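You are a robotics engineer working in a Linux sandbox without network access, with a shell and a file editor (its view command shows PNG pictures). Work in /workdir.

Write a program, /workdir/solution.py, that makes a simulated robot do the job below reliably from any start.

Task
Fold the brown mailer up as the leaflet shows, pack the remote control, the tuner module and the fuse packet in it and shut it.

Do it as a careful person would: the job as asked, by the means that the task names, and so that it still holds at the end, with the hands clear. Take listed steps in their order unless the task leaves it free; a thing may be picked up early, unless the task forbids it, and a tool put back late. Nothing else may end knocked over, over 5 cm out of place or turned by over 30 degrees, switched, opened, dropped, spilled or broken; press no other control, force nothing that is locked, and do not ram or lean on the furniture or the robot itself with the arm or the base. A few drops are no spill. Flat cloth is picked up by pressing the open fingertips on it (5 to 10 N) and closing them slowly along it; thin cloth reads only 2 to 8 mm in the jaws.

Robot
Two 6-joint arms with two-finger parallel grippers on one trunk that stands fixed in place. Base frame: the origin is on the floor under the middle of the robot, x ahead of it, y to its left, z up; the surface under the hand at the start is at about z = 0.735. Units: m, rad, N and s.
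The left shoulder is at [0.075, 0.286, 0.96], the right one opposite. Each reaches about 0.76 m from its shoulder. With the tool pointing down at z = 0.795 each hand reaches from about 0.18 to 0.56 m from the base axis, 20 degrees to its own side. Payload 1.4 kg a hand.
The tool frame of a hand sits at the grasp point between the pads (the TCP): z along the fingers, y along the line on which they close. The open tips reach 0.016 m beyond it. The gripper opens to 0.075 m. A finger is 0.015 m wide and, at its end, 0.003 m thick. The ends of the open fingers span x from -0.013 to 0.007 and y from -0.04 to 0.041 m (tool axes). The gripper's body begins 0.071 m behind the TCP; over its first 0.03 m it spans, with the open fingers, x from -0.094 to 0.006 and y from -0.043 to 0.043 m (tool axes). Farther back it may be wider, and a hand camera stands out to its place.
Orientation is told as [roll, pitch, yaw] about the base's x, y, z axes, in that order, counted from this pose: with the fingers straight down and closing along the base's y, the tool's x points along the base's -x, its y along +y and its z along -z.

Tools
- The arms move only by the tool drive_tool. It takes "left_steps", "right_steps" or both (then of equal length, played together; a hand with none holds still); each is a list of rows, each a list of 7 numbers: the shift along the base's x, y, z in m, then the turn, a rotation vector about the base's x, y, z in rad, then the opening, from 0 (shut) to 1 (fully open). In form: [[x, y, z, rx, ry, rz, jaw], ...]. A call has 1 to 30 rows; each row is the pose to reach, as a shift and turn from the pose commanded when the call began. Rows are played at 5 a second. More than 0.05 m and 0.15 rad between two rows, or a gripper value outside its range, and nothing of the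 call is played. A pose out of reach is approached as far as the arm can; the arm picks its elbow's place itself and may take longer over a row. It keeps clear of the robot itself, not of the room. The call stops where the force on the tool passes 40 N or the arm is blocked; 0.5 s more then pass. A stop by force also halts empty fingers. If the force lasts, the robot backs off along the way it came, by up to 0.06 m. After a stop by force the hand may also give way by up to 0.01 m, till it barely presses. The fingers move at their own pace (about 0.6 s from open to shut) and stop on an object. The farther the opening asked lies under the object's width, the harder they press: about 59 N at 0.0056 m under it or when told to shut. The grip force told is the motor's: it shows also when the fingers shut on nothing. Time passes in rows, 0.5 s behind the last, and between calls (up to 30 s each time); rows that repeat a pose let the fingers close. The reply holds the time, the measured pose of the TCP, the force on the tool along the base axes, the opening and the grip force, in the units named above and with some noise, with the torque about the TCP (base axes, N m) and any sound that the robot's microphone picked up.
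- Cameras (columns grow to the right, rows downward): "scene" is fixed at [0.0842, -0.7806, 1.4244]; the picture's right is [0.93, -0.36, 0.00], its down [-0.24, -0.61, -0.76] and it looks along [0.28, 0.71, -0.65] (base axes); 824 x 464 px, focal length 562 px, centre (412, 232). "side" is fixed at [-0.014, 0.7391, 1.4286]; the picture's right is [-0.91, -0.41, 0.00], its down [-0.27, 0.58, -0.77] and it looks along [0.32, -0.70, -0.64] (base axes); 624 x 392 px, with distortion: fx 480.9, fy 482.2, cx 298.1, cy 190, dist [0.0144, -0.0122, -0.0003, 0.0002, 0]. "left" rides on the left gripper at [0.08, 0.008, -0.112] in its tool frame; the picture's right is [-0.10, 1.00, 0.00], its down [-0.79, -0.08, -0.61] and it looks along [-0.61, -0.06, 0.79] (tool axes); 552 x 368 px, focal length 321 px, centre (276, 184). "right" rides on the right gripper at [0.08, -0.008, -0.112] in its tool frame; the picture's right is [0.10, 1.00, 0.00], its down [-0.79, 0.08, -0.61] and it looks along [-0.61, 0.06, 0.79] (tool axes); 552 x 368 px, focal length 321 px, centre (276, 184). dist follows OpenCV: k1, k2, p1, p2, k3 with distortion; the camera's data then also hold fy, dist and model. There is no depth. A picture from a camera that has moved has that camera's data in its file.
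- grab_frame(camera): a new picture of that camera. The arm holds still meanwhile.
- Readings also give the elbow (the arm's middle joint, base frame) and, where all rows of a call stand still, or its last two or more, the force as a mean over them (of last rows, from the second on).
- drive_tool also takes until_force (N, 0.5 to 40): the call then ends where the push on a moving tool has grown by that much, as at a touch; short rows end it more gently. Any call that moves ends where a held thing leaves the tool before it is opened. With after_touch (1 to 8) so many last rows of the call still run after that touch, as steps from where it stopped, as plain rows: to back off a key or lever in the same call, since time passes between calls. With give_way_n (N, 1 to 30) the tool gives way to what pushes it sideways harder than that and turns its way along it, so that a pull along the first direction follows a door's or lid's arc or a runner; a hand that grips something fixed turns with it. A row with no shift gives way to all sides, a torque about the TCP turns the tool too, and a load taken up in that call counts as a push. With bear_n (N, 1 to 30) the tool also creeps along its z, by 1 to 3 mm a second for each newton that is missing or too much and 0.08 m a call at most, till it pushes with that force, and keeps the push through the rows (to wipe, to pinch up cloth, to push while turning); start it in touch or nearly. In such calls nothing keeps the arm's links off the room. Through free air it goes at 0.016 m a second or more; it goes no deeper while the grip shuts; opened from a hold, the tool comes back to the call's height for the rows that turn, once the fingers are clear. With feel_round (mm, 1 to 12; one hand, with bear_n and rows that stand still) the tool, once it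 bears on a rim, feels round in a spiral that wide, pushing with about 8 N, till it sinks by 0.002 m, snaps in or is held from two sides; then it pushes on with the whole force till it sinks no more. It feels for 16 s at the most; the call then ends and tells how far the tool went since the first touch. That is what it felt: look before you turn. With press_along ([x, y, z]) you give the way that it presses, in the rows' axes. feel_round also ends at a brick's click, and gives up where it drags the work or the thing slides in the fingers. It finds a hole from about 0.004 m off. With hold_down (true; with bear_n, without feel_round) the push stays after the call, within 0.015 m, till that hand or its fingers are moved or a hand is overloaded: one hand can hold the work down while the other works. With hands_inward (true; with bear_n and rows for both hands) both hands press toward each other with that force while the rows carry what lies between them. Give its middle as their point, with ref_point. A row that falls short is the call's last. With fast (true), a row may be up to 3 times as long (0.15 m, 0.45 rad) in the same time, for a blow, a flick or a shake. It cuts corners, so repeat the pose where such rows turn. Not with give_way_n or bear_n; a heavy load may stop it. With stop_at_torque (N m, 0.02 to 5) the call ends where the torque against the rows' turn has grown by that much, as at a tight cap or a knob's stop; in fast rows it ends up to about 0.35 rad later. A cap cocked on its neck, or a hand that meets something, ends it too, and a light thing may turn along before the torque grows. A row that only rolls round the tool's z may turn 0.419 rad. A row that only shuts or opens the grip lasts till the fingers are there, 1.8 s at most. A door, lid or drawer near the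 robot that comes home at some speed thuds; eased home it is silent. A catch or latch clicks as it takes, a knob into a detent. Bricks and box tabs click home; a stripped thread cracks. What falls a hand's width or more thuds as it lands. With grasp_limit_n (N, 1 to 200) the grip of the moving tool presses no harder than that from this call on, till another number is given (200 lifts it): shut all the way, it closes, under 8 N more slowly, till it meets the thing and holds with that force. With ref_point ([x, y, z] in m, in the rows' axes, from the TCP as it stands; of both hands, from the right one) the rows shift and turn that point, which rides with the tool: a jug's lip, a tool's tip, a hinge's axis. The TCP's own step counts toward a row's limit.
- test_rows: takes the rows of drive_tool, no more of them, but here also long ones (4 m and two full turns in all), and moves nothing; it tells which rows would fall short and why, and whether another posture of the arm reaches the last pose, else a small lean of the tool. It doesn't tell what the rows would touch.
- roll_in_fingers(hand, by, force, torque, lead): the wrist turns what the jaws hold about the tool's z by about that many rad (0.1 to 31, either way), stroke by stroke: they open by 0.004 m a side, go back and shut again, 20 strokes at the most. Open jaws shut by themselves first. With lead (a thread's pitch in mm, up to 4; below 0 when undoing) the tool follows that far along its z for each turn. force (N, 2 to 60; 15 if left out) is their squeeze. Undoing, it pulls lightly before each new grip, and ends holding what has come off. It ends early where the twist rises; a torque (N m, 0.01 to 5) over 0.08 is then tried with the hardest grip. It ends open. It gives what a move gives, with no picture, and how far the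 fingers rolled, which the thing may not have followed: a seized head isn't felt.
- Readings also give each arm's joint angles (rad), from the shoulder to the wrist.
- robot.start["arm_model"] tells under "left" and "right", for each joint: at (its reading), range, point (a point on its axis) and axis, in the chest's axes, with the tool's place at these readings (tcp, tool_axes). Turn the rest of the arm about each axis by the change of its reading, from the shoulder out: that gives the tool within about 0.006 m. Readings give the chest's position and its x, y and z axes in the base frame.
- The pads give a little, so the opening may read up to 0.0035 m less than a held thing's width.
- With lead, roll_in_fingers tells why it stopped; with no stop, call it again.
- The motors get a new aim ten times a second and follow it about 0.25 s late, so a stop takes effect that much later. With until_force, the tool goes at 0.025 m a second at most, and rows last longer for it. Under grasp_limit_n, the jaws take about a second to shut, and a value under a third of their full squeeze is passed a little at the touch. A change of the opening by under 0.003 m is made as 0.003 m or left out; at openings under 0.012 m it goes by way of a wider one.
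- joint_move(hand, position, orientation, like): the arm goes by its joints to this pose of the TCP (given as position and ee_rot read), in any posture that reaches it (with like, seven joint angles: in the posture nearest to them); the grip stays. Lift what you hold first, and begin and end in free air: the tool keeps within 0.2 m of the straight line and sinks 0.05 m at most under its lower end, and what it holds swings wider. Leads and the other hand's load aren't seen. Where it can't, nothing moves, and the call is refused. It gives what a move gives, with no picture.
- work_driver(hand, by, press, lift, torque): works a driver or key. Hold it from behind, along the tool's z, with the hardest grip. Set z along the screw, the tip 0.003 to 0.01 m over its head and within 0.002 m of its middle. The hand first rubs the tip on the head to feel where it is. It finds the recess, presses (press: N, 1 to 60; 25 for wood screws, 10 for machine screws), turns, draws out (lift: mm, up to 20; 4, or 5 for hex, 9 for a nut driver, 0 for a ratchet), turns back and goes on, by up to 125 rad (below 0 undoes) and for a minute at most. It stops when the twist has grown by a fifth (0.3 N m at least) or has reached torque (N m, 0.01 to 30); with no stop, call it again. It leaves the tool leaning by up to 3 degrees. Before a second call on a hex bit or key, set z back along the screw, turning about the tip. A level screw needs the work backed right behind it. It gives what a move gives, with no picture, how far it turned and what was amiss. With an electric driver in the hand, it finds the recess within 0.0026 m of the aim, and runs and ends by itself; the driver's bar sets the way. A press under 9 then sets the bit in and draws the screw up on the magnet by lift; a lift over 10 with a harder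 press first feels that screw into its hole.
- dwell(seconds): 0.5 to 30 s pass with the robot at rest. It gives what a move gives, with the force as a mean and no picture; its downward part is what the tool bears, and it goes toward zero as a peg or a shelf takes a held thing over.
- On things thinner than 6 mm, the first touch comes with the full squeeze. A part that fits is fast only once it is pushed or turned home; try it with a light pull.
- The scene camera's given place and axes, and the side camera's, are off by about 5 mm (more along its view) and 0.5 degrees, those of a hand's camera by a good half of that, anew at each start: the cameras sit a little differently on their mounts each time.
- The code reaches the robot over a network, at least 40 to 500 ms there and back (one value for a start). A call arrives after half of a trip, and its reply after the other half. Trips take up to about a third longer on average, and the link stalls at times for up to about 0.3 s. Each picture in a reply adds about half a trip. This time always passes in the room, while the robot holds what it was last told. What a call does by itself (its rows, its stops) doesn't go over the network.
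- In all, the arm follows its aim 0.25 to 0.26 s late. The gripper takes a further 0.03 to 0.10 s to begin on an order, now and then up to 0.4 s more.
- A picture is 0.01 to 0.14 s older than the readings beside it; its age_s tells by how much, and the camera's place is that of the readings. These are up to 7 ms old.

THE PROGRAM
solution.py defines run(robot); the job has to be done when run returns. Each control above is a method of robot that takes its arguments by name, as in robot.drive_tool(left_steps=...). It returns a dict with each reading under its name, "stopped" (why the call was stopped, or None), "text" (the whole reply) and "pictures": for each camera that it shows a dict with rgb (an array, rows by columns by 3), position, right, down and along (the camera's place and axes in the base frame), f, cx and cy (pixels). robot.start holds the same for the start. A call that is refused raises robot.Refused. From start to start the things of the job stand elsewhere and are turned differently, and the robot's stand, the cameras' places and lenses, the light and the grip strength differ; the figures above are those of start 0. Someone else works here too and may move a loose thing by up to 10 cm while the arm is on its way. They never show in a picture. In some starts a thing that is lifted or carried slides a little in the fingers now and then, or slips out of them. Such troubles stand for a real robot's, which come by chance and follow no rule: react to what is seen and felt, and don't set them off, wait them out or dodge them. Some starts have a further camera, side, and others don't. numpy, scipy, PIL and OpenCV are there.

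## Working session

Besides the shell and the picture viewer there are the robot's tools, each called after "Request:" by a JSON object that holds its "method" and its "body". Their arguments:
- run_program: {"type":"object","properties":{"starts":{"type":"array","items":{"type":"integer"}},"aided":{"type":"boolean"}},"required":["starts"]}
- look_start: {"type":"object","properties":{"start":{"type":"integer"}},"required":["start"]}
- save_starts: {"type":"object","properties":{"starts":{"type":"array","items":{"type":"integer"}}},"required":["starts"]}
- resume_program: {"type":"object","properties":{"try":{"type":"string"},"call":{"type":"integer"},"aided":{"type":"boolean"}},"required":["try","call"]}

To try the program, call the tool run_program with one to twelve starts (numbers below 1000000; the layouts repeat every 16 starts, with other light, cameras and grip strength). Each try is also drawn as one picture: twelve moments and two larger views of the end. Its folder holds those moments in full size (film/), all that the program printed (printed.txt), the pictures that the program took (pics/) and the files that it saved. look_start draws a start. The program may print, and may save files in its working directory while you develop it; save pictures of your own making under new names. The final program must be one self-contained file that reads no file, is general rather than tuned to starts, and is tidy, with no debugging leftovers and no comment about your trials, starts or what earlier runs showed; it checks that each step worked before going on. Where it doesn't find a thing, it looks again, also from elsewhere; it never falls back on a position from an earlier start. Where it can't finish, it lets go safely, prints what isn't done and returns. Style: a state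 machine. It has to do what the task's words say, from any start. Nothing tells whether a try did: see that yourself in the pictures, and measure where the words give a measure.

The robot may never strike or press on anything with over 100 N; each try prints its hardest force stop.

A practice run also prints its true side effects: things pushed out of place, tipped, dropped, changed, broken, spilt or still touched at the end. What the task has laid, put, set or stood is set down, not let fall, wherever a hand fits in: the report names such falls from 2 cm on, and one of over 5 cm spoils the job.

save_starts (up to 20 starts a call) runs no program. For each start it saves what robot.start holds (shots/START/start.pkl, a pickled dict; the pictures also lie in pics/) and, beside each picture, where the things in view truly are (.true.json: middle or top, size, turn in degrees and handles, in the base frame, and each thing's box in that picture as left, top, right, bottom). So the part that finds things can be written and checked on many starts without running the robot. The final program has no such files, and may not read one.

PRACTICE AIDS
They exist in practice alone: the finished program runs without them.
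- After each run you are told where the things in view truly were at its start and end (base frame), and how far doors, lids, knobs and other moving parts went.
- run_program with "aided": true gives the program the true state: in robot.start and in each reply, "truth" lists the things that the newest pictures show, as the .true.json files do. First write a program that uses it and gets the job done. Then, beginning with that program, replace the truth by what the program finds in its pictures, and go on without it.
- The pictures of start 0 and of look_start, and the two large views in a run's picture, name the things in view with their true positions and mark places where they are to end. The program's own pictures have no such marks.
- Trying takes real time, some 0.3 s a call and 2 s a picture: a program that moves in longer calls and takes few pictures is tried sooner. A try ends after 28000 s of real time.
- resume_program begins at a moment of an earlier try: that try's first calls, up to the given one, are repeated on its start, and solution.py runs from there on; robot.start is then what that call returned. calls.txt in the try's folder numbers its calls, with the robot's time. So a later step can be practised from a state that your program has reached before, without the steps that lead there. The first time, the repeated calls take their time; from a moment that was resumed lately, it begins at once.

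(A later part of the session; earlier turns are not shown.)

```bash
cd /workdir/dev && cat exp4.py real.py dbg.py tr.py && cut -c1-260 ../runs/007_start8/log.txt | head -40
```

```text
def run(robot):
    r=Spy(robot);g=Rig(r);L,R_='left','right'
    c0=np.array(r.T['brown mailer']['centre']);var={(360,5):0,(361,-5):1,(367,-20):2,(361,-2):3,(417,-20):4,(412,-28):5,(317,-20):6,(310,-45):7}[tuple((c0[:2]*1e3).round().astype(int))]
    g.calibrate()
    r.say([mm(a.errors[9:]) for a in g.arms.values()])
    Z=np.array([0,0,1.])
    def go(tag,*w,h=R_):
        try: g.move({h:list(w)})
        except Trouble as e: r.say('trouble',e)
        if tag: note(g,h,tag)
    def tl(d,tilt,xs): return tool(np.array([*d,0.])*np.sin(np.radians(tilt))-Z*np.cos(np.radians(tilt)),xs)
    def arc(h,d,r,a,off=.003): a=np.radians(a);d=np.array([*d,0.]);return np.array([*h,.0015])+(-d*np.cos(a)+Z*np.sin(a))*r+(-d*np.sin(a)-Z*np.cos(a))*off
    def lift(tag,h,d,rad,R,top=50,F=5):
        D=np.array([*d,0.]);e=arc(h,d,rad,0,.0015)
        go(tag+' lift',Way(e-D*.012+Z*.03,R,0,speed=.2,swing=True),Way(e-D*.012,force=-2*Z,speed=.06),Way(e,force=D*F-2*Z,speed=.04),Way(force=D*F),
           *[Way(arc(h,d,rad,a,.0015),force=F*unit(arc(h,d,0,a)-arc(h,d,1,a+5*0))+Z*.7,speed=.04) for a in range(10,top+1,10)])
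        go(tag+' off',Way(arc(h,d,rad,top)-D*.02),Way(e-D*.02+Z*.015))
    def fold(tag,h,d,rad,R,a0,top,wait=0,r1=None,F=0):
        D=np.array([*d,0.]);r1=r1 or rad-.012
        go(tag+str(top),Way(arc(h,d,rad+.012,a0,0),R),Way(arc(h,d,rad-.012,a0,0)),*[Way(arc(h,d,r1,a),speed=.08) for a in np.linspace(a0+15,top,int((top-a0)/18))],Way(force=-F*Z))
        if wait: g.take(r.dwell(seconds=wait));note(g,R_,'held')
        if top>150: g.look('scene')
        go('off',*[Way(arc(h,d,r1,a,.006)) for a in np.linspace(top,top*.4,5)[1:]],Way(arc(h,d,rad+.02,top*.35)))
    RH=tool([0,-.6,-1],[0,1,0])
    def hold(p): g.move({L:[Way([*p,.03],RH,.07,speed=.2,swing=True),Way([*p,.003],speed=.06),Way(force=[0,0,-10],rows=2)]})
    X=[-1,0,0];Y=(0,1);PX=(1,0);NY=[0,-1,0]
    hold((0,.06 if var in(0,1,3) else .16))
    if var==0:
        h=(-.085,-.095);lift('ear',h,Y,.051,tl(Y,-12,X));g.look('right')
        for a0,top,w in((0,90,0),(20,90,0),(20,90,8),(20,135,0)): fold('ear',h,Y,.051,tl(Y,40,X),a0,top,w)
    if var==1:
        h=(.085,-.095);lift('ear',h,Y,.051,tl(Y,-12,X));g.look('right')
        for a0,top,w,F in((0,150,0,0),(40,178,0,1),(40,178,0,10)): fold('ear',h,Y,.051,tl(Y,40,X),a0,top,w,F=F)
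        g.take(r.dwell(seconds=8));note(g,R_,'later')
    if var==2:
        h=(-.0565,-.04);lift('front',h,PX,.0705,tl(PX,-12,NY));g.look('right')
        for a0,top,w in((0,90,0),(20,135,0),(40,178,0)): fold('front',h,PX,.0705,tl(PX,35,NY),a0,top,w)
        g.look('scene');g.look('right')
    if var==3:
        h=(0,-.1725);lift('inner',h,Y,.0715,tl(Y,-12,X),60);g.look('right')
        fold('inner',h,Y,.0715,tl(Y,45,X),0,90)
        fold('outer',(0,-.098),Y,.0715,tl(Y,45,X),5,90)
        fold('outer',(0,-.098),Y,.0715,tl(Y,45,X),20,120)
        g.look('scene')
    if var==4:
        h=(-.0565,-.04);lift('front back-edge',h,PX,.0705,tl(PX,14,X));g.look('right')
        go('unhold',Way([0,.2,.08]),h=L)
        for a0,top,w in((0,90,0),(20,135,0),(40,178,0)): fold('front',h,PX,.0705,tl(PX,35,NY),a0,top,w)
    if var==5:
        h=(-.085,-.095);lift('ear -20',h,Y,.051,tl(Y,-20,X),70)
        h=(.085,-.095);lift('ear -12 3N',h,Y,.051,tl(Y,-12,X),60,3)
        go('unhold',Way([0,.2,.08]),h=L)
        go('press',Way([0,-.03,.07]),Way([0,0,.02],tool([.2,.2,-1],[-1,0,0]),.07),Way([0,0,.003]),Way(force=-5*Z))
        go('drag',Way([-.07,.02,.003],force=[-2,0,-5],speed=.05));go('up',Way([-.07,0.02,.1]))
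    if var in(6,7):
        x,y,rad=(.19,-.087,.062) if var==6 else (.095,-.095,.051)
        lift('wing',(x,y),Y,rad,tl(Y,-12,X));g.look('right')
        R=tl(Y,55,X)
        go('under',Way([x,y-rad-.012,.004],R),Way([x,y-rad+.018,.003],speed=.05))
        go('up',Way([x,y-.028,.025],speed=.05));go('in',Way([x-.003,y-.01,.04 if var==6 else .028],speed=.05));go('in',Way([x-.005,y+.02,.05 if var==6 else .03],speed=.05))
        g.look('right');g.look('scene')
        for a in(60,90,130):
            go(f'back{a}',*[Way(arc((.0565,-.06),(-1,0),.058,b,.008),tl(Y,55,X)) for b in(a-20,a)])
        go('off',Way([.11,-.06,.04]));g.look('scene')


import inspect
class J(Job):
    cams=('scene','left','right')
    def see(s,*a,**k):
        r=s.rig.robot;g=s.rig
        V={c:g.look(c) for c in s.cams}
        g.pose=r.pose()+s.offset;s.angles.update({k:t['now'] for k,t in r.T.items() if 'now' in t});tag=inspect.stack()[1].function;note(g,tag)
        r.dump('see',dict(tag=tag,pose=g.pose,angles=dict(s.angles),cams={c:(v.C,v.R) for c,v in V.items()},arms={h:(a.q,a.heading,a.errors,a.gap_read) for h,a in g.arms.items()}))
def begin(robot):
    r=Spy(robot);g=Rig(r);j=J(g);g.calibrate();j.offset=g.pose-r.pose();r.say('offset',mm(j.offset))
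    return r,g,j,tuple((r.pose()[:2]*1e3).round().astype(int))


import pickle,time
SHORT={'front wall':'front','back wall':'back','lid':'lid','tuck flap':'flap'}
for h in HANDS: SHORT.update({h+' front ear':h+' front ear',h+' back ear':h+' back ear',h+' lid wing':h+' wing',h+' outer wall':h+' outer',h+' wall top':h+' top',h+' inner wall':h+' inner'})
class Spy:
    """Development wrapper: logs every call with the truth."""
    def __init__(s,robot,f=None):
        s._r=robot;s.start=robot.start;s.Refused=robot.Refused;s.f=f or open('log.txt','w');s.p=None if f else open('log.pkl','wb');s.T={};s.t=0;s._see(robot.start);s.shown={}
        s._d('start',{},robot.start)
    def _d(s,*x):
        if s.p: pickle.dump(x,s.p);s.p.flush()
    def _see(s,r):
        s.fresh={SHORT.get(t['name'].replace('brown mailer ',''),t['name']):t for t in r.get('truth',[])};s.T.update(s.fresh);s.t=r.get('t',s.t)
    def __getattr__(s,n):
        def f(**k):
            r=getattr(s._r,n)(**k);s._see(r);s._d(n,k,r)
            if n not in('grab_frame','test_rows'):
                ex=[l for l in r['text'].split('\n') if not l.startswith(('t:','left_','right_','chest','stop')) and 'allow a turn' not in l]
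                if ex or r['stopped']: s.say('!',r['stopped'] or '',*ex)
            return r
        return f
    def say(s,*a): print('%.0f'%s.t,*a,file=s.f,flush=True)
    def dump(s,tag,x): s._d('note',tag,x)
    def angles(s):
        o=[]
        for k,t in s.T.items():
            if 'now' in t and abs(t['now']-s.shown.get(k,0))>2.5: s.shown[k]=t['now'];o.append((''.join(w[0] for w in k.split()) if ' ' in k else k)+'=%.0f'%t['now'])
        return ' '.join(o)
    def pose(s): b=s.T['brown mailer'];return np.array([*b['centre'][:2],np.radians((b['yaw']+180)%180-90)])
def mm(v): return '('+','.join('%.0f'%(x*1e3) for x in v)+')'
def note(g,tag):
    r=g.robot;p=r.pose();b=r.T['brown mailer']
    r.say(tag,*[h[0]+mm(g.at(h)[0]-g.at(h,True)[0])+'F'+mm(g.arms[h].force_read/1e3) for h in HANDS],mm([*p[:2],b['centre'][2]-.747]),'%.0f'%np.degrees(p[2]),r.angles())
import pickle,glob,sys,numpy as np
from kin import *
np.set_printoptions(precision=0,suppress=True,linewidth=200)
def load(f):
    o=[]
    with open(f,'rb') as p:
        while 1:
            try:o.append(pickle.load(p))
            except EOFError:return o
def calls(d):
    cmd={};q={}
    for n,k,r in load(d+'/log.pkl'):
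        if n in('note','grab_frame','test_rows'):continue
        new={h:joints_from_reading(h,r[h+'_joint angles']) for h in HANDS}
        if n=='joint_move': cmd[k['hand']]=(np.array(k['position']),Rot.from_euler('xyz',k['orientation']).as_matrix()@DOWN)
        if n=='drive_tool':
            for h in HANDS:
                if h+'_steps' in k:
                    p0,R0=cmd[h];P=[(p0+s[:3],rexp(s[3:6])@R0) for s in k[h+'_steps']]
                    bad=r['stopped'] or 'out of reach' in r['text']
                    if not bad: yield h,q[h],np.array([ik(h,*cmd[h])]+[ik(h,*x) for x in P]),new[h],r
                    cmd[h]=fk(h,new[h]) if bad else P[-1]
        q=new
if __name__=='__main__':
  for d in sys.argv[1:]:
    for h,q0,C,q1,r in calls(d):
        pts,ax,p,R=chain(h,q1)
        print('%3.0f'%r['t'],h[0],'cmd-q',(C[-1]-q1)*1e3,'last',(C[-1]-C[-2])*1e3,'moved',(q1-q0)*1e3,'g',gravity_torque(pts,ax,R)[1:5]*10,'z%.0f'%((p[2]-.761)*1e3),np.array(r['left_contact_force']),np.array(r['left_position'])*1e3)
12 ['(1,1,-3,1,2,-1)', '(-6,3,5,1,0,-1)']
23 ear lift (-85,-129,40) (-89,-129,36) F (-0,-4,0) (360,5,747) 0 rfe=48
25 ear off (-85,-166,15) (-90,-170,13) F (-1,1,1) (360,5,747) 0 rfe=20
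29 ear90 (-85,-98,40) (-86,-100,38) F (-0,-2,-2) (360,5,747) 0 rfe=82
31 off (-85,-157,36) (-80,-157,37) F (-1,-0,-1) (360,5,747) 0 rfe=40
33 ear90 (-85,-98,40) (-87,-100,39) F (0,0,-2) (360,5,747) 0 rfe=82
35 off (-85,-157,36) (-79,-157,37) F (-0,0,-2) (360,5,747) 0 rfe=42
37 ear90 (-85,-98,40) (-87,-102,38) F (-1,-2,-2) (360,5,747) 0 rfe=82
46 held (-85,-98,40) (-85,-100,40) F (1,-1,-1) (361,5,747) 0 rfe=83
48 off (-85,-157,36) (-80,-157,36) F (-1,0,-2) (361,5,747) 0 rfe=47
50 ear135 (-85,-70,31) (-85,-72,31) F (-1,-2,2) (361,5,747) 0 rfe=123
52 off (-85,-145,52) (-80,-146,53) F (-1,0,-1) (361,5,747) 0 rfe=62
```

View /workdir/runs/009_start12/film.png

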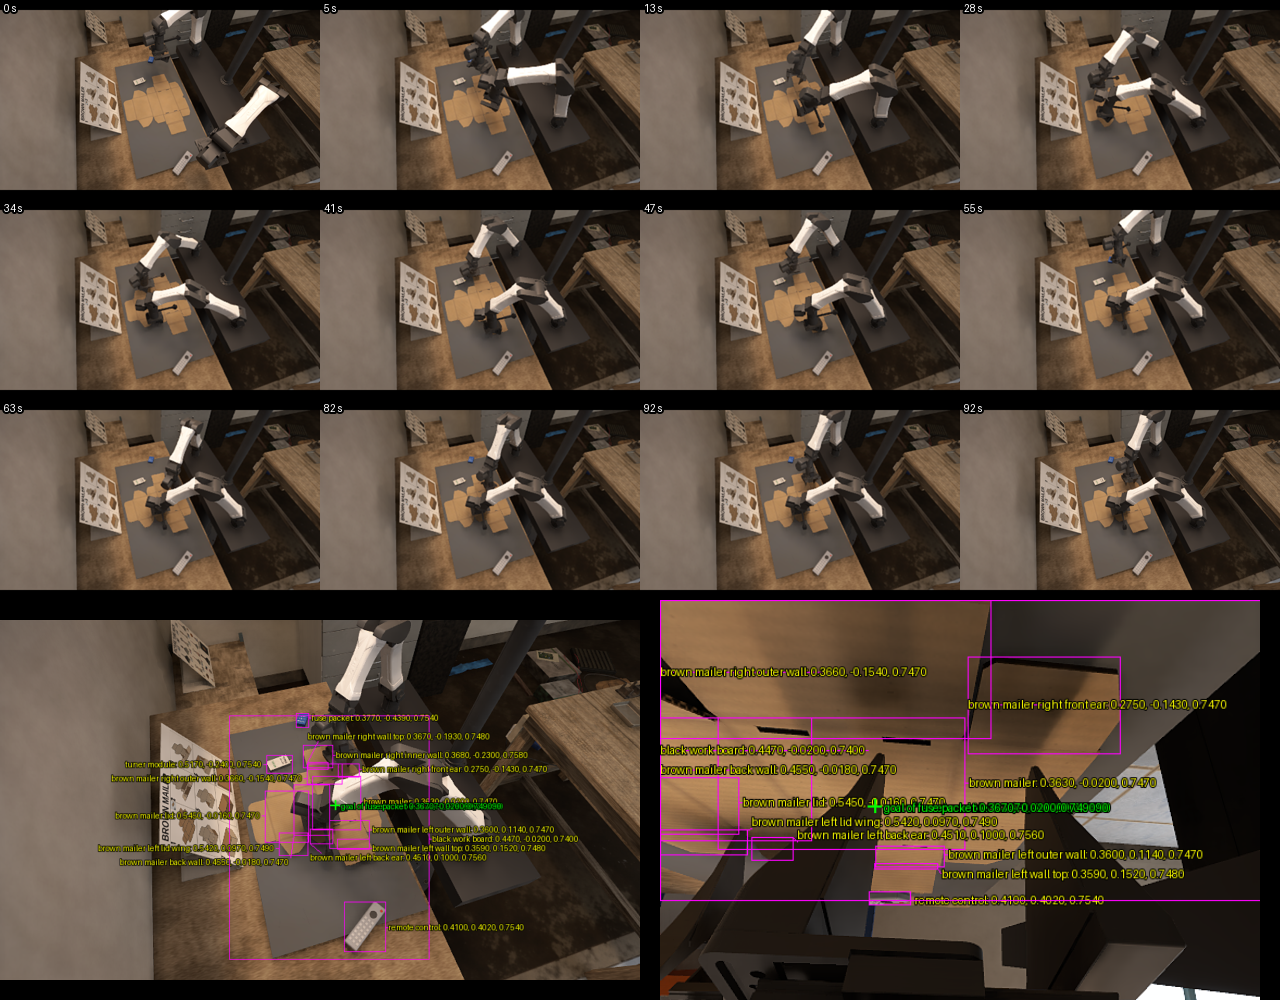

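```bash
cd /workdir && for s in 12 5 13 0; do echo == $s; cut -c1-200 runs/007_start$s/log.txt | head -12; done; cat dev/kin.py dev/model.py
```

```text
== 12
15 ['(0,-2,-1,-3,-3,1)', '(-2,1,5,-6,-1,-0)']
24 front lift (-103,-40,55) (-78,-35,49) F (-1,-1,-1) (377,-22,747) 3 lwt=1 fw=1
25 front off (-147,-40,15) (-152,-46,15) F (-0,-1,2) (377,-22,747) 3 lwt=1 fw=1
27 ! None ["right hand out of reach, approached as far as the arm can: row 5 (row 5: the arm would meet the robot's body; short by 0.002 m and 0.087 rad)"]
27 trouble a move was cut short
27 front90 (-146,-43,8) (-146,-43,8) F (1,2,-2) (377,-22,747) 3 lwt=1 fw=1
30 off (-135,-40,46) (-129,-34,53) F (1,2,0) (377,-22,747) 3 lwt=1 fw=1
31 ! None ["right hand out of reach, approached as far as the arm can: row 2 (row 2: the arm would meet the robot's body; short by 0.01 m and 0.052 rad)"]
31 trouble a move was cut short
31 front135 (-132,-38,44) (-132,-38,44) F (1,1,-0) (377,-22,747) 3 lwt=1 fw=1
34 off (-120,-40,66) (-118,-39,66) F (1,2,-0) (377,-22,747) 3 lwt=1 fw=1
35 ! None ["right hand out of reach, approached as far as the arm can: row 2 (row 2: the arm would meet the robot's body; short by 0.007 m and 0.122 rad)"]
== 5
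15 ['(-5,1,-1,1,-2,2)', '(-4,3,0,-2,2,1)']
22 ! None ["right hand out of reach, approached as far as the arm can: row 16 (row 16: the arm would meet the robot's body; short by 0.011 m and 0.017 rad)"]
22 trouble a move was cut short
22 front back-edge lift (-140,-40,25) (-140,-40,25) F (1,0,1) (417,-20,747) 0 lwt=1
24 ! None ["right hand out of reach, approached as far as the arm can: row 4 (row 4: the arm would meet the robot's body; short by 0.003 m and 0.0 rad)"]
24 trouble a move was cut short
24 front back-edge off (-139,-45,26) (-139,-45,26) F (-0,-0,1) (417,-20,747) 0 lwt=1
26 unhold (0,200,80) (5,198,82) F (0,-1,-2) (417,-20,747) 0 lwt=1
26 ! None ["right hand out of reach, approached as far as the arm can: row 1 (row 1: the arm would meet the robot's body; short by 0.003 m and 0.087 rad)"]
26 trouble a move was cut short
26 front90 (-137,-43,26) (-137,-43,26) F (0,0,1) (417,-20,747) 0 lwt=1
29 off (-135,-40,46) (-139,-45,38) F (3,2,-0) (417,-20,747) 0 lwt=1
== 13
17 ['(-4,-2,1,-2,2,0)', '(0,-0,-0,-1,1,-1)']
29 inner lift (-0,-210,63) (-5,-213,59) F (-1,-3,1) (361,-2,747) -1 riw=36 rwt=23
31 inner off (0,-264,15) (-7,-266,12) F (-0,1,2) (361,-2,747) -1 riw=14 rwt=7
37 inner90 (0,-176,61) (-1,-180,58) F (2,-4,-1) (361,-3,747) -1 riw=38 rwt=28 row=16
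39 off (-0,-252,47) (3,-253,43) F (-0,1,-2) (361,-3,747) -1 riw=17 rwt=10 row=4
41 ! stopped in row 7 (right hand): the force on the tool passed its limit at 40 N (the readings are from after the stop); the commanded pose is now the measured one []
41 trouble a move was cut short
41 outer90 (1,-224,-4) (1,-224,-4) F (-0,1,1) (367,19,747) -1 riw=10 rwt=7 row=2
45 off (-0,-178,47) (-0,-175,45) F (0,0,-2) (367,23,747) -2 riw=19 rwt=13 row=24
48 outer120 (0,-71,55) (-4,-73,52) F (-2,-4,4) (377,75,747) -5 rwt=11 riw=14 row=46
51 off (0,-168,60) (1,-163,60) F (1,0,-2) (378,75,747) -5 riw=14 rwt=10 row=20
== 0
14 ['(-3,3,1,-1,2,-1)', '(-1,0,-0,-1,2,1)']
18 trouble the right hand does not reach
18 wing lift (53,-144,120) (52,-146,118) F (-2,-1,0) (317,-20,747) 0 
20 wing off (190,-169,15) (183,-169,10) F (0,-0,1) (317,-20,747) 0 
20 trouble the right hand does not reach
20 under (190,-169,15) (184,-168,10) F (0,-0,1) (317,-20,747) 0 
23 up (190,-115,25) (189,-115,23) F (-4,-2,1) (317,-20,747) 0 
24 in (187,-97,40) (186,-96,37) F (0,-0,-1) (317,-20,747) 0 
26 in (185,-67,50) (185,-70,47) F (-6,-3,0) (317,-20,747) 0 
31 back60 (92,-60,48) (90,-62,43) F (3,0,-2) (317,-20,747) 0 
32 back90 (64,-60,60) (63,-61,57) F (3,-1,-1) (317,-21,747) 0 
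33 back130 (25,-60,51) (20,-61,48) F (2,-1,-2) (317,-21,747) 0 
import numpy as np
import cv2
from scipy.spatial.transform import Rotation as Rot

HANDS = ("left", "right")
SIDE = {"left": 1.0, "right": -1.0}
DOWN = np.diag([-1.0, 1.0, -1.0])
WRIST_TO_TCP = np.array([0.044, 0.0, 0.1663])
Q_LOW = np.array([-2.58, -1.535, -1.15, -3.106, -1.535, -2.059])
Q_HIGH = np.array([2.58, 2.059, 1.483, -0.035, 1.535, 2.059])


def rx(a):
    c, s = np.cos(a), np.sin(a)
    return np.array([[1, 0, 0], [0, c, -s], [0, s, c]])


def ry(a):
    c, s = np.cos(a), np.sin(a)
    return np.array([[c, 0, s], [0, 1, 0], [-s, 0, c]])


def rz(a):
    c, s = np.cos(a), np.sin(a)
    return np.array([[c, -s, 0], [s, c, 0], [0, 0, 1]])


def rexp(v):
    return cv2.Rodrigues(np.asarray(v, float))[0]


def rlog(R):
    v = np.array([R[2, 1] - R[1, 2], R[0, 2] - R[2, 0], R[1, 0] - R[0, 1]]) / 2
    sine = np.linalg.norm(v)
    return v * np.arctan2(sine, (np.trace(R) - 1) / 2) / sine if sine > 1e-12 else v


def unit(v):
    v = np.asarray(v, float)
    return v / np.linalg.norm(v)


def joints_from_reading(hand, a):
    s = SIDE[hand]
    return np.array([-s * a[0], a[1], a[3] - np.pi / 2, a[4] - np.pi / 2, s * (a[5] - np.pi / 2), s * a[6]])


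def chain(hand, q):
    """Points and axes of the six joints, and the tool's position and axes."""
    R1 = rz(q[0])
    p1 = np.array([0.06, 0.3 * SIDE[hand], 0.96])
    p2 = p1 + 0.02 * R1[:, 0]
    p3 = p2 + R1 @ ry(q[1]) @ [0, 0, 0.264]
    p4 = p3 + R1 @ ry(q[1] + q[2]) @ [0.245, 0, 0.06]
    R4 = R1 @ ry(q[1] + q[2] + q[3])
    p5 = p4 - 0.074 * R4[:, 2]
    R5 = R4 @ rx(q[4])
    R = R5 @ rz(q[5]) @ DOWN
    axes = np.array([R1[:, 2], R1[:, 1], R1[:, 1], R1[:, 1], R4[:, 0], R5[:, 2]])
    return np.array([p1, p2, p3, p4, p5, p5]), axes, p5 + R @ WRIST_TO_TCP, R


def fk(hand, q):
    return chain(hand, q)[2:]


def ik(hand, p, R):
    """Joint angles for a TCP pose, or None where the arm is too short for it."""
    w = p - R @ WRIST_TO_TCP - [0.06, 0.3 * SIDE[hand], 0.96]
    q1 = np.arctan2(w[1], w[0])
    M = rz(-q1) @ R @ DOWN
    q5 = -np.arcsin(np.clip(M[1, 2], -1, 1))
    pitch = np.arctan2(M[0, 2], M[2, 2])
    q6 = np.arctan2(M[1, 0], M[1, 1])
    r = np.hypot(w[0], w[1]) - 0.02 + 0.074 * np.sin(pitch)
    z = w[2] + 0.074 * np.cos(pitch)
    upper, fore, d = 0.264, np.hypot(0.245, 0.06), np.hypot(r, z)
    if not 0.1 < d < upper + fore - 0.002:
        return None
    bend = np.arccos((d * d - upper ** 2 - fore ** 2) / (2 * upper * fore))
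    q2 = np.arctan2(r, z) - np.arctan2(fore * np.sin(bend), upper + fore * np.cos(bend))
    q3 = bend - np.arctan2(0.245, 0.06)
    return np.array([q1, q2, q3, pitch - q2 - q3, q5, q6])


def gravity_torque(points, axes, R):
    """Torque of the arm's own weight about each joint."""
    links = ((1.47, (points[1] + points[2]) / 2), (0.98, (points[2] + points[3]) / 2),
             (0.47, 0.3 * points[3] + 0.7 * points[4]), (0.9, points[4] + 0.06 * R[:, 2]))
    torque = np.zeros(6)
    for j in range(1, 5):
        lever = sum(m * (c - points[j]) for m, c in links[j - 1:])
        torque[j] = 9.81 * (lever[0] * axes[j, 1] - lever[1] * axes[j, 0])
    return torque


def tool(z, x):
    """Tool axes with the fingers along z and the camera's side toward x."""
    z = unit(z)
    x = unit(np.asarray(x, float) - z * np.dot(x, z))
    return np.array([x, np.cross(z, x), z]).T


# ---------------------------------------------------------------- the mailer's panels
def cut_blank():
    """Each panel of the flat blank: its parent, a point and the axis of its crease, and its outline."""
    def whole(half):
        return half + [(x, -y) for x, y in half[::-1]]

    panels = {
        "base": (None, (0, 0), (0, 1), whole([(-56.5, 98), (56.5, 98)])),
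        "front": ("base", (-56.5, 0), (0, 1), whole([(-116, 4), (-121, 9.5), (-127, 11), (-127, 95), (-56.5, 95)])),
        "back": ("base", (56.5, 0), (0, -1), whole([(56.5, 95), (127, 95)])),
        "lid": ("back", (127, 0), (0, -1), whole([(127, 87), (237, 87)])),
        "flap": ("lid", (237, 0), (0, -1), whole([(237, 83), (283, 83), (295, 78), (301, 65)]))}
    for hand, s in SIDE.items():
        ear = [(59, 95), (59, 143), (62, 146), (109, 146), (124, 121), (124, 95)]
        for name, parent, outline in (
                ("front ear", "front", [(-x, y) for x, y in ear[::-1]]),
                ("back ear", "back", ear),
                ("wing", "lid", [(129, 87), (131.5, 102), (138, 115), (155, 135), (176, 149), (207, 149), (230, 87)]),
                ("outer", "base", [(-57, 98), (-57, 169), (57, 169), (57, 98)]),
                ("top", hand + " outer", [(-52.7, 169), (-52.7, 176), (52.7, 176), (52.7, 169)]),
                ("inner", hand + " top", [(-52.7, 176), (-50, 245), (50, 245), (52.7, 176)])):
            panels[f"{hand} {name}"] = (parent, (0, s * outline[0][1]), (s, 0), [(x, s * y) for x, y in outline][::int(s)])
    return {name: (parent, np.array([*point, 1.5]) / 1000, np.array([*axis, 0.0]),
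                   np.array([(x, y, 1.5) for x, y in outline]) / 1000)
            for name, (parent, point, axis, outline) in panels.items()}


PANELS = cut_blank()


def folded(angles):
    """Turn and shift of each panel for these angles of the creases (degrees)."""
    frames = {None: (np.eye(3), np.zeros(3))}
    for name, (parent, point, axis, _) in PANELS.items():
        R, t = frames[parent]
        turn = rexp(axis * np.radians(angles.get(name, 0.0)))
        frames[name] = (R @ turn, t + R @ (point - turn @ point))
    return frames


def on(panel, point, angles):
    """Where a point of the flat blank gets to with its panel."""
    R, t = folded(angles)[panel]
    return R @ point + t
```

```bash
cd /workdir/dev && cat sur.py st.py s1.py film.py
```

```text
"""Surrogate physics for working out motions."""
import numpy as np,mujoco,cv2,pickle,json,glob,sys,os
exec(open('/workdir/dev/kin.py').read());exec(open('/workdir/dev/model.py').read())
LONG={'front':'front wall','back':'back wall','lid':'lid','flap':'tuck flap'}
for h in HANDS: LONG.update({h+' front ear':h+' front ear',h+' back ear':h+' back ear',h+' wing':h+' lid wing',h+' outer':h+' outer wall',h+' top':h+' wall top',h+' inner':h+' inner wall'})
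ITEMS={'remote control':(.042,.146,.09,'.8 .8 .8'),'tuner module':(.046,.092,.05,'1 1 .9'),'fuse packet':(.04,.062,.02,'.2 .3 .8')}
def S(v): return ' '.join('%.5f'%x for x in np.ravel(v))
def layout(n):
    return {t['name']:t for f in sorted(glob.glob(f'/workdir/shots/{n%16}/pics/*.true.json')) for t in json.load(open(f))['things']}
def xml(T,mu):
    c=T['brown mailer']['centre'];A=[];X=[];E=[];U=[]
    def panel(n):
        par,pt,ax,out=PANELS[n];o=out.copy()
        if 'inner' in n:o[:,1]=np.clip(o[:,1],-.2435,.2435)
        A.append(f'<mesh name="{n}" vertex="{S([o+[0,0,.0015],o-[0,0,.0015]])}"/>')
        j=f'<joint name="{n}" pos="{S(pt)}" axis="{S(ax)}" range="-.5 {1.75 if "top" in n or "inner" in n else 3.0}" damping=".002" armature="2e-5"/>' if par else '<freejoint name="box"/>'
        return f'<body name="{n}" '+(f'pos="{c[0]} {c[1]} .746" euler="0 0 {np.radians(T["brown mailer"]["yaw"]+90)}"' if not par else '')+f'>{j}<geom type="mesh" mesh="{n}" density="150" friction="{mu[0]}" rgba=".8 .6 .4 1"/>'+''.join(panel(k) for k in PANELS if PANELS[k][0]==n)+'</body>'
    B=panel('base')
    for h in HANDS:
        for a,b in(('outer','front'),('outer','back'),('wing','back')):X.append(f'<exclude body1="{h} {a}" body2="{b}"/>')
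        ct=f'contype="{2 if h=="left" else 4}" conaffinity="{5 if h=="left" else 3}" mass="0" rgba="{".3 .4 .3" if h=="left" else ".3 .3 .45"} 1"';F=''
        for s in(1,-1):
            def ring(z,x0,x1,t):return[(x,s*y,z) for x in(x0,x1) for y in(0,t)]
            A.append(f'<mesh name="{h}t{s}" vertex="{S(ring(.016,-.006,.007,.003)+ring(-.018,-.02,.008,.006))}"/><mesh name="{h}u{s}" vertex="{S(np.array(ring(-.018,-.02,.008,.005)+ring(-.055,-.045,.008,.021)+ring(-.07,-.05,.008,.021))+[0,s*.001,0])}"/>')
            F+=f'<body name="{h} finger{s}" gravcomp="1"><inertial pos="0 0 0" mass=".05" diaginertia="1e-5 1e-5 1e-5"/><joint name="{h}f{s}" type="slide" axis="0 {s} 0" range="-.002 .038" armature="2" damping="100"/><geom type="mesh" mesh="{h}t{s}" friction="{mu[1]}" priority="1" {ct}/><geom type="mesh" mesh="{h}u{s}" friction="{mu[1]}" priority="1" {ct}/></body>'
        E.append(f'<joint joint1="{h}f1" joint2="{h}f-1" solref=".004 1"/>')
        def body(i,pos,ax,m,com,geo):return f'<body name="{h} link{i}" pos="{pos}" gravcomp="1"><inertial pos="{com}" mass="{m}" diaginertia=".002 .002 .002"/><joint name="{h}{i}" axis="{ax}" armature="{.032 if i<3 else .002}" solreffriction=".004 1" solimpfriction=".999 .999 .001"/>'+''.join(f'<geom {g} {ct}/>' for g in geo)
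        B+=body(0,f'.06 {.3*SIDE[h]} .96','0 0 1',.2,'0 0 0',[])+body(1,'.02 0 0','0 1 0',1.47,'0 0 .132',['type="capsule" group="3" fromto="0 0 0 0 0 .264" size=".035"'])+body(2,'0 0 .264','0 1 0',.98,'.12 0 .03',['type="capsule" group="3" fromto=".04 0 .06 .245 0 .06" size=".035"'])+body(3,'.245 0 .06','0 1 0',.47,'0 0 -.05',['type="capsule" fromto="0 0 0 .07 0 -.074" size=".033"'])+body(4,'0 0 -.074','1 0 0',.4,'0 0 0',['type="cylinder" size=".033 .04"'])+body(5,'0 0 0','0 0 1',.4,'0 0 -.08',['type="cylinder" pos="0 0 -.05" size=".035 .02"'])
        B+=f'<body name="{h} palm" pos="-.044 0 -.1663" quat="0 0 1 0"><geom type="box" pos="-.044 0 -.086" size=".05 .044 .015" {ct}/><body name="{h} camera"><geom type="box" pos=".092 0 -.128" euler="0 -.66 0" size=".021 .021 .018" {ct}/><geom type="capsule" fromto="0 0 -.11 .08 0 -.14" size=".01" {ct}/></body>{F}</body>'+'</body>'*6
        U+=[f'<position joint="{h}{i}" kp="{80 if i<3 else 10}" kv="{5 if i<3 else 1.5}"/>' for i in range(6)]+[f'<position joint="{h}f1" kp="40000" forcerange="-100 100"/>']
    for n,(w,l,m,col) in ITEMS.items():
        t=T[n];B+=f'<body name="{n}" pos="{S(t["centre"])}" euler="0 0 {np.radians(t["yaw"])}"><freejoint name="{n}"/><geom type="box" size="{w/2} {l/2} .008" mass="{m}" friction=".6" rgba="{col} 1"/></body>'
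    return f'''<mujoco><compiler angle="radian"/><option timestep=".002" integrator="implicitfast" cone="elliptic" impratio="20"><flag multiccd="enable"/></option><default><geom solref=".004 1" solimp=".99 .999 .001"/></default><asset>{"".join(A)}</asset><worldbody>
<geom type="box" pos="{c[0]+.08} {c[1]} .726" size=".235 .43 .02" friction="{mu[2]}" rgba=".45 .45 .45 1"/><geom type="box" pos="{c[0]+.3} 0 .715" size=".455 .8 .02" rgba=".5 .4 .3 1"/>{B}</worldbody><contact>{"".join(X)}</contact><equality>{"".join(E)}</equality><actuator>{"".join(U)}</actuator></mujoco>'''
BALLS=np.array([(.092,0,-.128,.03),(0,.04,.005,.012),(0,-.04,.005,.012),(-.044,0,-.12,.04)]+[(x,y,-.06,.018) for x in(-.004,-.028,-.05) for y in(-.056,.056)]+[(x,y,-.086,.02) for x in(-.005,-.044,-.083) for y in(-.034,0,.034)])
def balls(h,q):
    pts,ax,p,R=chain(h,q)
    return np.vstack([BALLS[:,:3]@R.T+p,pts[4],pts[4]+.07*ax[4],pts[3],.7*pts[3]+.3*pts[2]]),np.append(BALLS[:,3],[.04,.038,.045,.045])
def clearance(cmd):
    B={h:balls(h,cmd[h]) for h in HANDS};o={}
    for h,(P,r) in B.items():o[h+'-body']=min((np.hypot(np.maximum(P[:,0]-.14,0),np.maximum(abs(P[:,2]-.825)-.03,0))-r).min(),(np.hypot(P[:,0],P[:,1])-.06-r).min())
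    (P,r),(Q,t)=B.values();o['arms']=(np.linalg.norm(P[:,None]-Q,axis=2)-r[:,None]-t).min()
    return o
class Sim:
    Refused=KeyError
    def __init__(s,n=0,mu=(.5,1.,.8),k=.6,seed=0,click=.05,shift=None):
        T=layout(n);s.rng=np.random.default_rng(seed);s.k=k;s.click=click
        if shift is not None:
            d=np.array(shift)-T['brown mailer']['centre'][:2]
            for t in T.values():
                if 'centre' in t:t['centre'][:2]=(t['centre'][:2]+d).tolist()
        s.m=m=mujoco.MjModel.from_xml_string(xml(T,mu));s.d=d=mujoco.MjData(m)
        s.start=pickle.load(open(f'/workdir/shots/{n%16}/start.pkl','rb'))
        s.qa={h:m.joint(h+'0').qposadr[0] for h in HANDS};s.va={h:m.joint(h+'0').dofadr[0] for h in HANDS};s.ua={'left':0,'right':7}
        s.cn=list(LONG);s.cq=np.array([m.joint(n).qposadr[0] for n in s.cn]);s.cv=np.array([m.joint(n).dofadr[0] for n in s.cn]);s.latched=set()
        for n in s.cn:
            _,pt,ax,out=PANELS[n];m.joint(n).stiffness[0]=k*np.ptp(out@ax)
        s.cmd={};s.gap={};s.fr={h:1+.12*s.rng.standard_normal(6) for h in HANDS};s.frames=[];s.every=0;s.touch=set();s.views=[(-125,35,.55)];s.sound=''
        for h in HANDS:s.put(h,joints_from_reading(h,s.start[h+'_joint angles']),.075)
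        s.hist=[];s.wait(.2);s.start.update(s.reply())
    def put(s,h,q,g):
        s.d.qpos[s.qa[h]:s.qa[h]+8]=[*q,g/2,g/2];s.d.ctrl[s.ua[h]:s.ua[h]+7]=[*q,g/2];s.cmd[h]=q;s.gap[h]=g;s.hist=[]
    def setbox(s,ang,rest=None,pose=None):
        for n,a in ang.items():
            i=s.cq[s.cn.index(n)];s.d.qpos[i]=np.radians(a);s.m.qpos_spring[i]=np.radians((rest or {}).get(n,a))
        if pose is not None:s.d.qpos[:7]=[pose[0],pose[1],.746,np.cos(pose[2]/2),0,0,np.sin(pose[2]/2)]
    def q(s,h):return s.d.qpos[s.qa[h]:s.qa[h]+6].copy()
    def tick(s):
        m,d=s.m,s.d;s.hist=(s.hist+[(dict(s.cmd),dict(s.gap))])[-8:];c,g=s.hist[0]
        for h in HANDS:
            u=s.ua[h];d.ctrl[u:u+6]=c[h];d.ctrl[u+6]+=np.clip((g[h]/2 if g[h]>1e-4 else -.002)-d.ctrl[u+6],-.00125,.00125);v=s.va[h]
            load=abs(d.actuator_force[u:u+6]+d.qfrc_gravcomp[v:v+6])
            m.dof_frictionloss[v:v+6]=(np.array([.73,.9,.9,.25,.2,.2])+np.array([0,.17,.17,0,0,0])*load)*s.fr[h]
        q=d.qpos[s.cq];r=m.qpos_spring[s.cq];o=q-r
        m.qpos_spring[s.cq]=r+np.sign(o)*(np.maximum(abs(o)-.09-.48*abs(q),0)+.004*np.maximum(np.minimum(abs(o),.09+.48*abs(q))-.116-.333*abs(q),0))
        for h in HANDS:
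            i=[s.cn.index(h+x) for x in(' outer',' top',' inner')];a=q[i];y=.098+.071*np.cos(a[0])+.007*np.cos(a[:2].sum())+.069*np.cos(a.sum())
            if a.sum()>4.3 and y>.088 and h not in s.latched:s.latched.add(h);s.sound+=' a click'
            if h in s.latched:m.qpos_spring[s.cq[i]]=np.pi/2;m.jnt_stiffness[[m.joint(s.cn[j]).id for j in i]]=2.;m.dof_damping[s.cv[i]]=.02
        mujoco.mj_step(m,d,10)
        for b in m.geom_bodyid[d.contact.geom]:
            n=[m.body(x).name for x in b]
            if any(w in n[0]+n[1] for w in('link','palm','camera')) or all('finger' in x for x in n):s.touch.add('/'.join(n))
        if s.every and round(d.time/.02)%round(s.every/.02)==0:s.snap()
    def wait(s,t):
        for _ in range(round(t/.02)):s.tick()
    def angles(s):return dict(zip(s.cn,np.degrees(s.d.qpos[s.cq])))
    def force(s,h):
        F=np.zeros(3);f=np.zeros(6)
        for i,c in enumerate(s.d.contact):
            for k,sg in((0,-1),(1,1)):
                if s.m.body(s.m.geom_bodyid[c.geom[k]]).name.startswith(h+' finger'):mujoco.mj_contactForce(s.m,s.d,i,f);F+=sg*c.frame.reshape(3,3).T@f[:3]
        return F
    def reply(s,stopped=None):
        r={'t':s.d.time,'stopped':stopped,'text':'t:'+('\nsound:'+s.sound if s.sound else '')+('\nTOUCH '+str(s.touch) if s.touch else '')};s.touch=set();s.sound=''
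        for h in HANDS:
            q=s.q(h)+.0022*np.clip((s.cmd[h]-s.q(h))/.005,-1,1);k=SIDE[h]
            r.update({h+'_joint angles':[-k*q[0],q[1],0,q[2]+np.pi/2,q[3]+np.pi/2,k*q[4]+np.pi/2,k*q[5]],h+'_finger_gap':2*s.d.qpos[s.qa[h]+6],h+'_contact_force':s.force(h),h+'_gripper_force':0})
        r['truth']=[{'name':'brown mailer '+LONG[n],'now':a} for n,a in s.angles().items()]
        for n,b in[('brown mailer','base')]+[(n,n) for n in ITEMS]:
            B=s.d.body(b);R=B.xmat.reshape(3,3);r['truth'].append({'name':n,'centre':(B.xpos+[0,0,.001*(b=='base')]).tolist(),'yaw':np.degrees(np.arctan2(R[1,0],R[0,0]))-90*(b=='base'),'tilt':np.degrees(np.arccos(min(R[2,2],1)))})
        return r
    def drive_tool(s,left_steps=None,right_steps=None,grasp_limit_n=None,**k):
        st={h:x for h,x in zip(HANDS,(left_steps,right_steps)) if x};P={h:fk(h,s.cmd[h]) for h in st};s.wait(.14);near={}
        if grasp_limit_n:
            for h in st:s.m.actuator_forcerange[s.ua[h]+6]=[-2*min(grasp_limit_n,50),100]
        for i in range(len(next(iter(st.values())))):
            a=dict(s.cmd);b={h:ik(h,P[h][0]+st[h][i][:3],rexp(st[h][i][3:6])@P[h][1]) for h in st}
            for h in st:
                if b[h] is None:b[h]=a[h];s.sound+=' out of reach'
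                s.gap[h]=st[h][i][6]*.075
            for n,c in clearance({**a,**b}).items():
                if c<min(.012,near.get(n,(1,))[0]/1e3 if n in near else 1):near[n]=(round(c*1e3),i+1)
            for u in range(10):
                for h in st:s.cmd[h]=a[h]+(b[h]-a[h])*(u+1)/10
                s.tick()
        if near:s.touch.add(str(near))
        s.wait(.5);r=s.reply();s.wait(.14);return r
    def joint_move(s,hand,position,orientation,**k):
        a=s.cmd[hand];b=ik(hand,np.array(position),Rot.from_euler('xyz',orientation).as_matrix()@DOWN)
        for u in range(25):s.cmd[hand]=a+(b-a)*(u+1)/25;s.tick()
        s.wait(.5);return s.reply()
    def dwell(s,seconds):s.wait(seconds);return s.reply()
    def test_rows(s,**k):return {'text':'','stopped':None}
    def grab_frame(s,camera):s.wait(.3);return {**s.reply(),'pictures':s.start['pictures']}
    def snap(s,tag=''):s.frames.append((s.d.qpos.copy(),'%.1f %s'%(s.d.time,tag)))
    def render(s,qpos,view,W=330,H=250,tag=''):
        m=s.m;d=mujoco.MjData(m);d.qpos[:]=qpos;mujoco.mj_kinematics(m,d);az,el=np.radians(view[:2])
        z=-np.array([np.cos(az)*np.cos(el),np.sin(az)*np.cos(el),np.sin(el)]);x=unit(np.cross(z,[0,0,1]));y=np.cross(z,x);C=qpos[:3]+(view[3] if len(view)>3 else [0,0,.06])-z*view[2]
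        u,v=np.meshgrid(np.arange(W)-W/2,np.arange(H)-H/2);V=z+(u[...,None]*x+v[...,None]*y)/(1.15*W);g=np.zeros(W*H,np.int32);D=np.zeros(W*H);N=np.zeros(W*H*3)
        mujoco.mj_multiRay(m,d,C,V.ravel(),np.array([1,1,1,0,0,0],np.uint8),1,-1,g,D,N,W*H,10.)
        im=(m.geom_rgba[g,:3]*(.55+.6*np.clip(N.reshape(-1,3)@unit(-z+[.3,.2,.8]),-.3,1))[:,None]*255).clip(0,255);im[g<0]=230;im=im.reshape(H,W,3).astype(np.uint8);g=g.reshape(H,W)
        im[1:][g[1:]!=g[:-1]]//=2;im[:,1:][g[:,1:]!=g[:,:-1]]//=2;im=im[...,::-1].copy();cv2.putText(im,tag,(3,13),0,.45,(0,0,255),1);return im
    def film(s,name='/workdir/v.png',n=12,t0=0,t1=1e9,views=None,cols=4):
        F=[f for f in s.frames if t0<=float(f[1].split()[0])<=t1];views=views or s.views
        F=[F[i] for i in np.unique(np.linspace(0,len(F)-1,n).round().astype(int))]
        I=[s.render(q,v,tag=t) for q,t in F for v in views];I+=[I[0]*0]*(-len(I)%cols)
        cv2.imwrite(name,np.vstack([np.hstack(I[i:i+cols]) for i in range(0,len(I),cols)]))
if __name__=='__main__':
    import time
    for n in range(16):
        T=layout(n);c=np.array(T['brown mailer']['centre'][:2])
        print(n,c,[(k[:4],((T[k]['centre'][:2]-c)*1e3).round().astype(int).tolist(),T[k]['yaw']) for k in ITEMS if k in T])
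    s=Sim(0);t=time.time();s.wait(2);print(time.time()-t);s.snap();s.setbox({'front':90,'back':90,'left back ear':90,'right outer':90,'right top':45,'right inner':45});s.snap();t=time.time();s.film(views=[(-125,35,.55),(-90,10,.9)]);print(time.time()-t)
"""Runs the steps in the surrogate."""
from sur import *
import inspect,copy
for f in('vis','arm','ops','dbg'):exec(compile(open(f'/workdir/dev/{f}.py').read(),f,'exec'))
class J(Job):
    noise=0
    def see(s,*a,**k):
        r=s.rig.robot;g=s.rig;N=r._r.rng.standard_normal
        g.pose=r.pose()+s.noise*N(3)*[1e-3,1e-3,.005];s.angles.update({k:t['now']+s.noise*N() for k,t in r.T.items() if 'now' in t});note(g,inspect.stack()[1].function)
def setup(n=0,noise=0,out=sys.stdout,**k):
    sim=Sim(n,**k);sim.every=.2;g=Rig(Spy(sim,out));j=J(g);j.noise=noise;g.pose=g.robot.pose()
    for h,a in g.arms.items():a.errors[6:9]=noise*1e-3*sim.rng.standard_normal(3);g.resync(h)
    j.park(HANDS,0)
    return sim,g,j
from st import *
sim,g,j=setup(int(sys.argv[1]))
try:
    H='left' if g.pose[1]>0 else 'right';W=OTHER[H]
    j.front_wall();j.front_ear(W);j.park(HANDS);j.hold(W,20,30);j.front_ear(H);j.park(HANDS)
    j.back_ears(HANDS);j.raise_back('left');j.roll_side('right')
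    j.go('left',Way(gap=.03,rows=2));j.park('left');j.see();j.roll_side('left')
finally: pickle.dump(sim.frames,open('/tmp/frames.pkl','wb'))
from sur import *
s=Sim(int(os.environ.get('N',8)));s.frames=pickle.load(open('/tmp/frames.pkl','rb'));a=sys.argv
s.film(t0=float(a[1]),t1=float(a[2]),n=int(a[3]),views=eval(a[4]) if len(a)>4 else [(-140,30,.5)])
```

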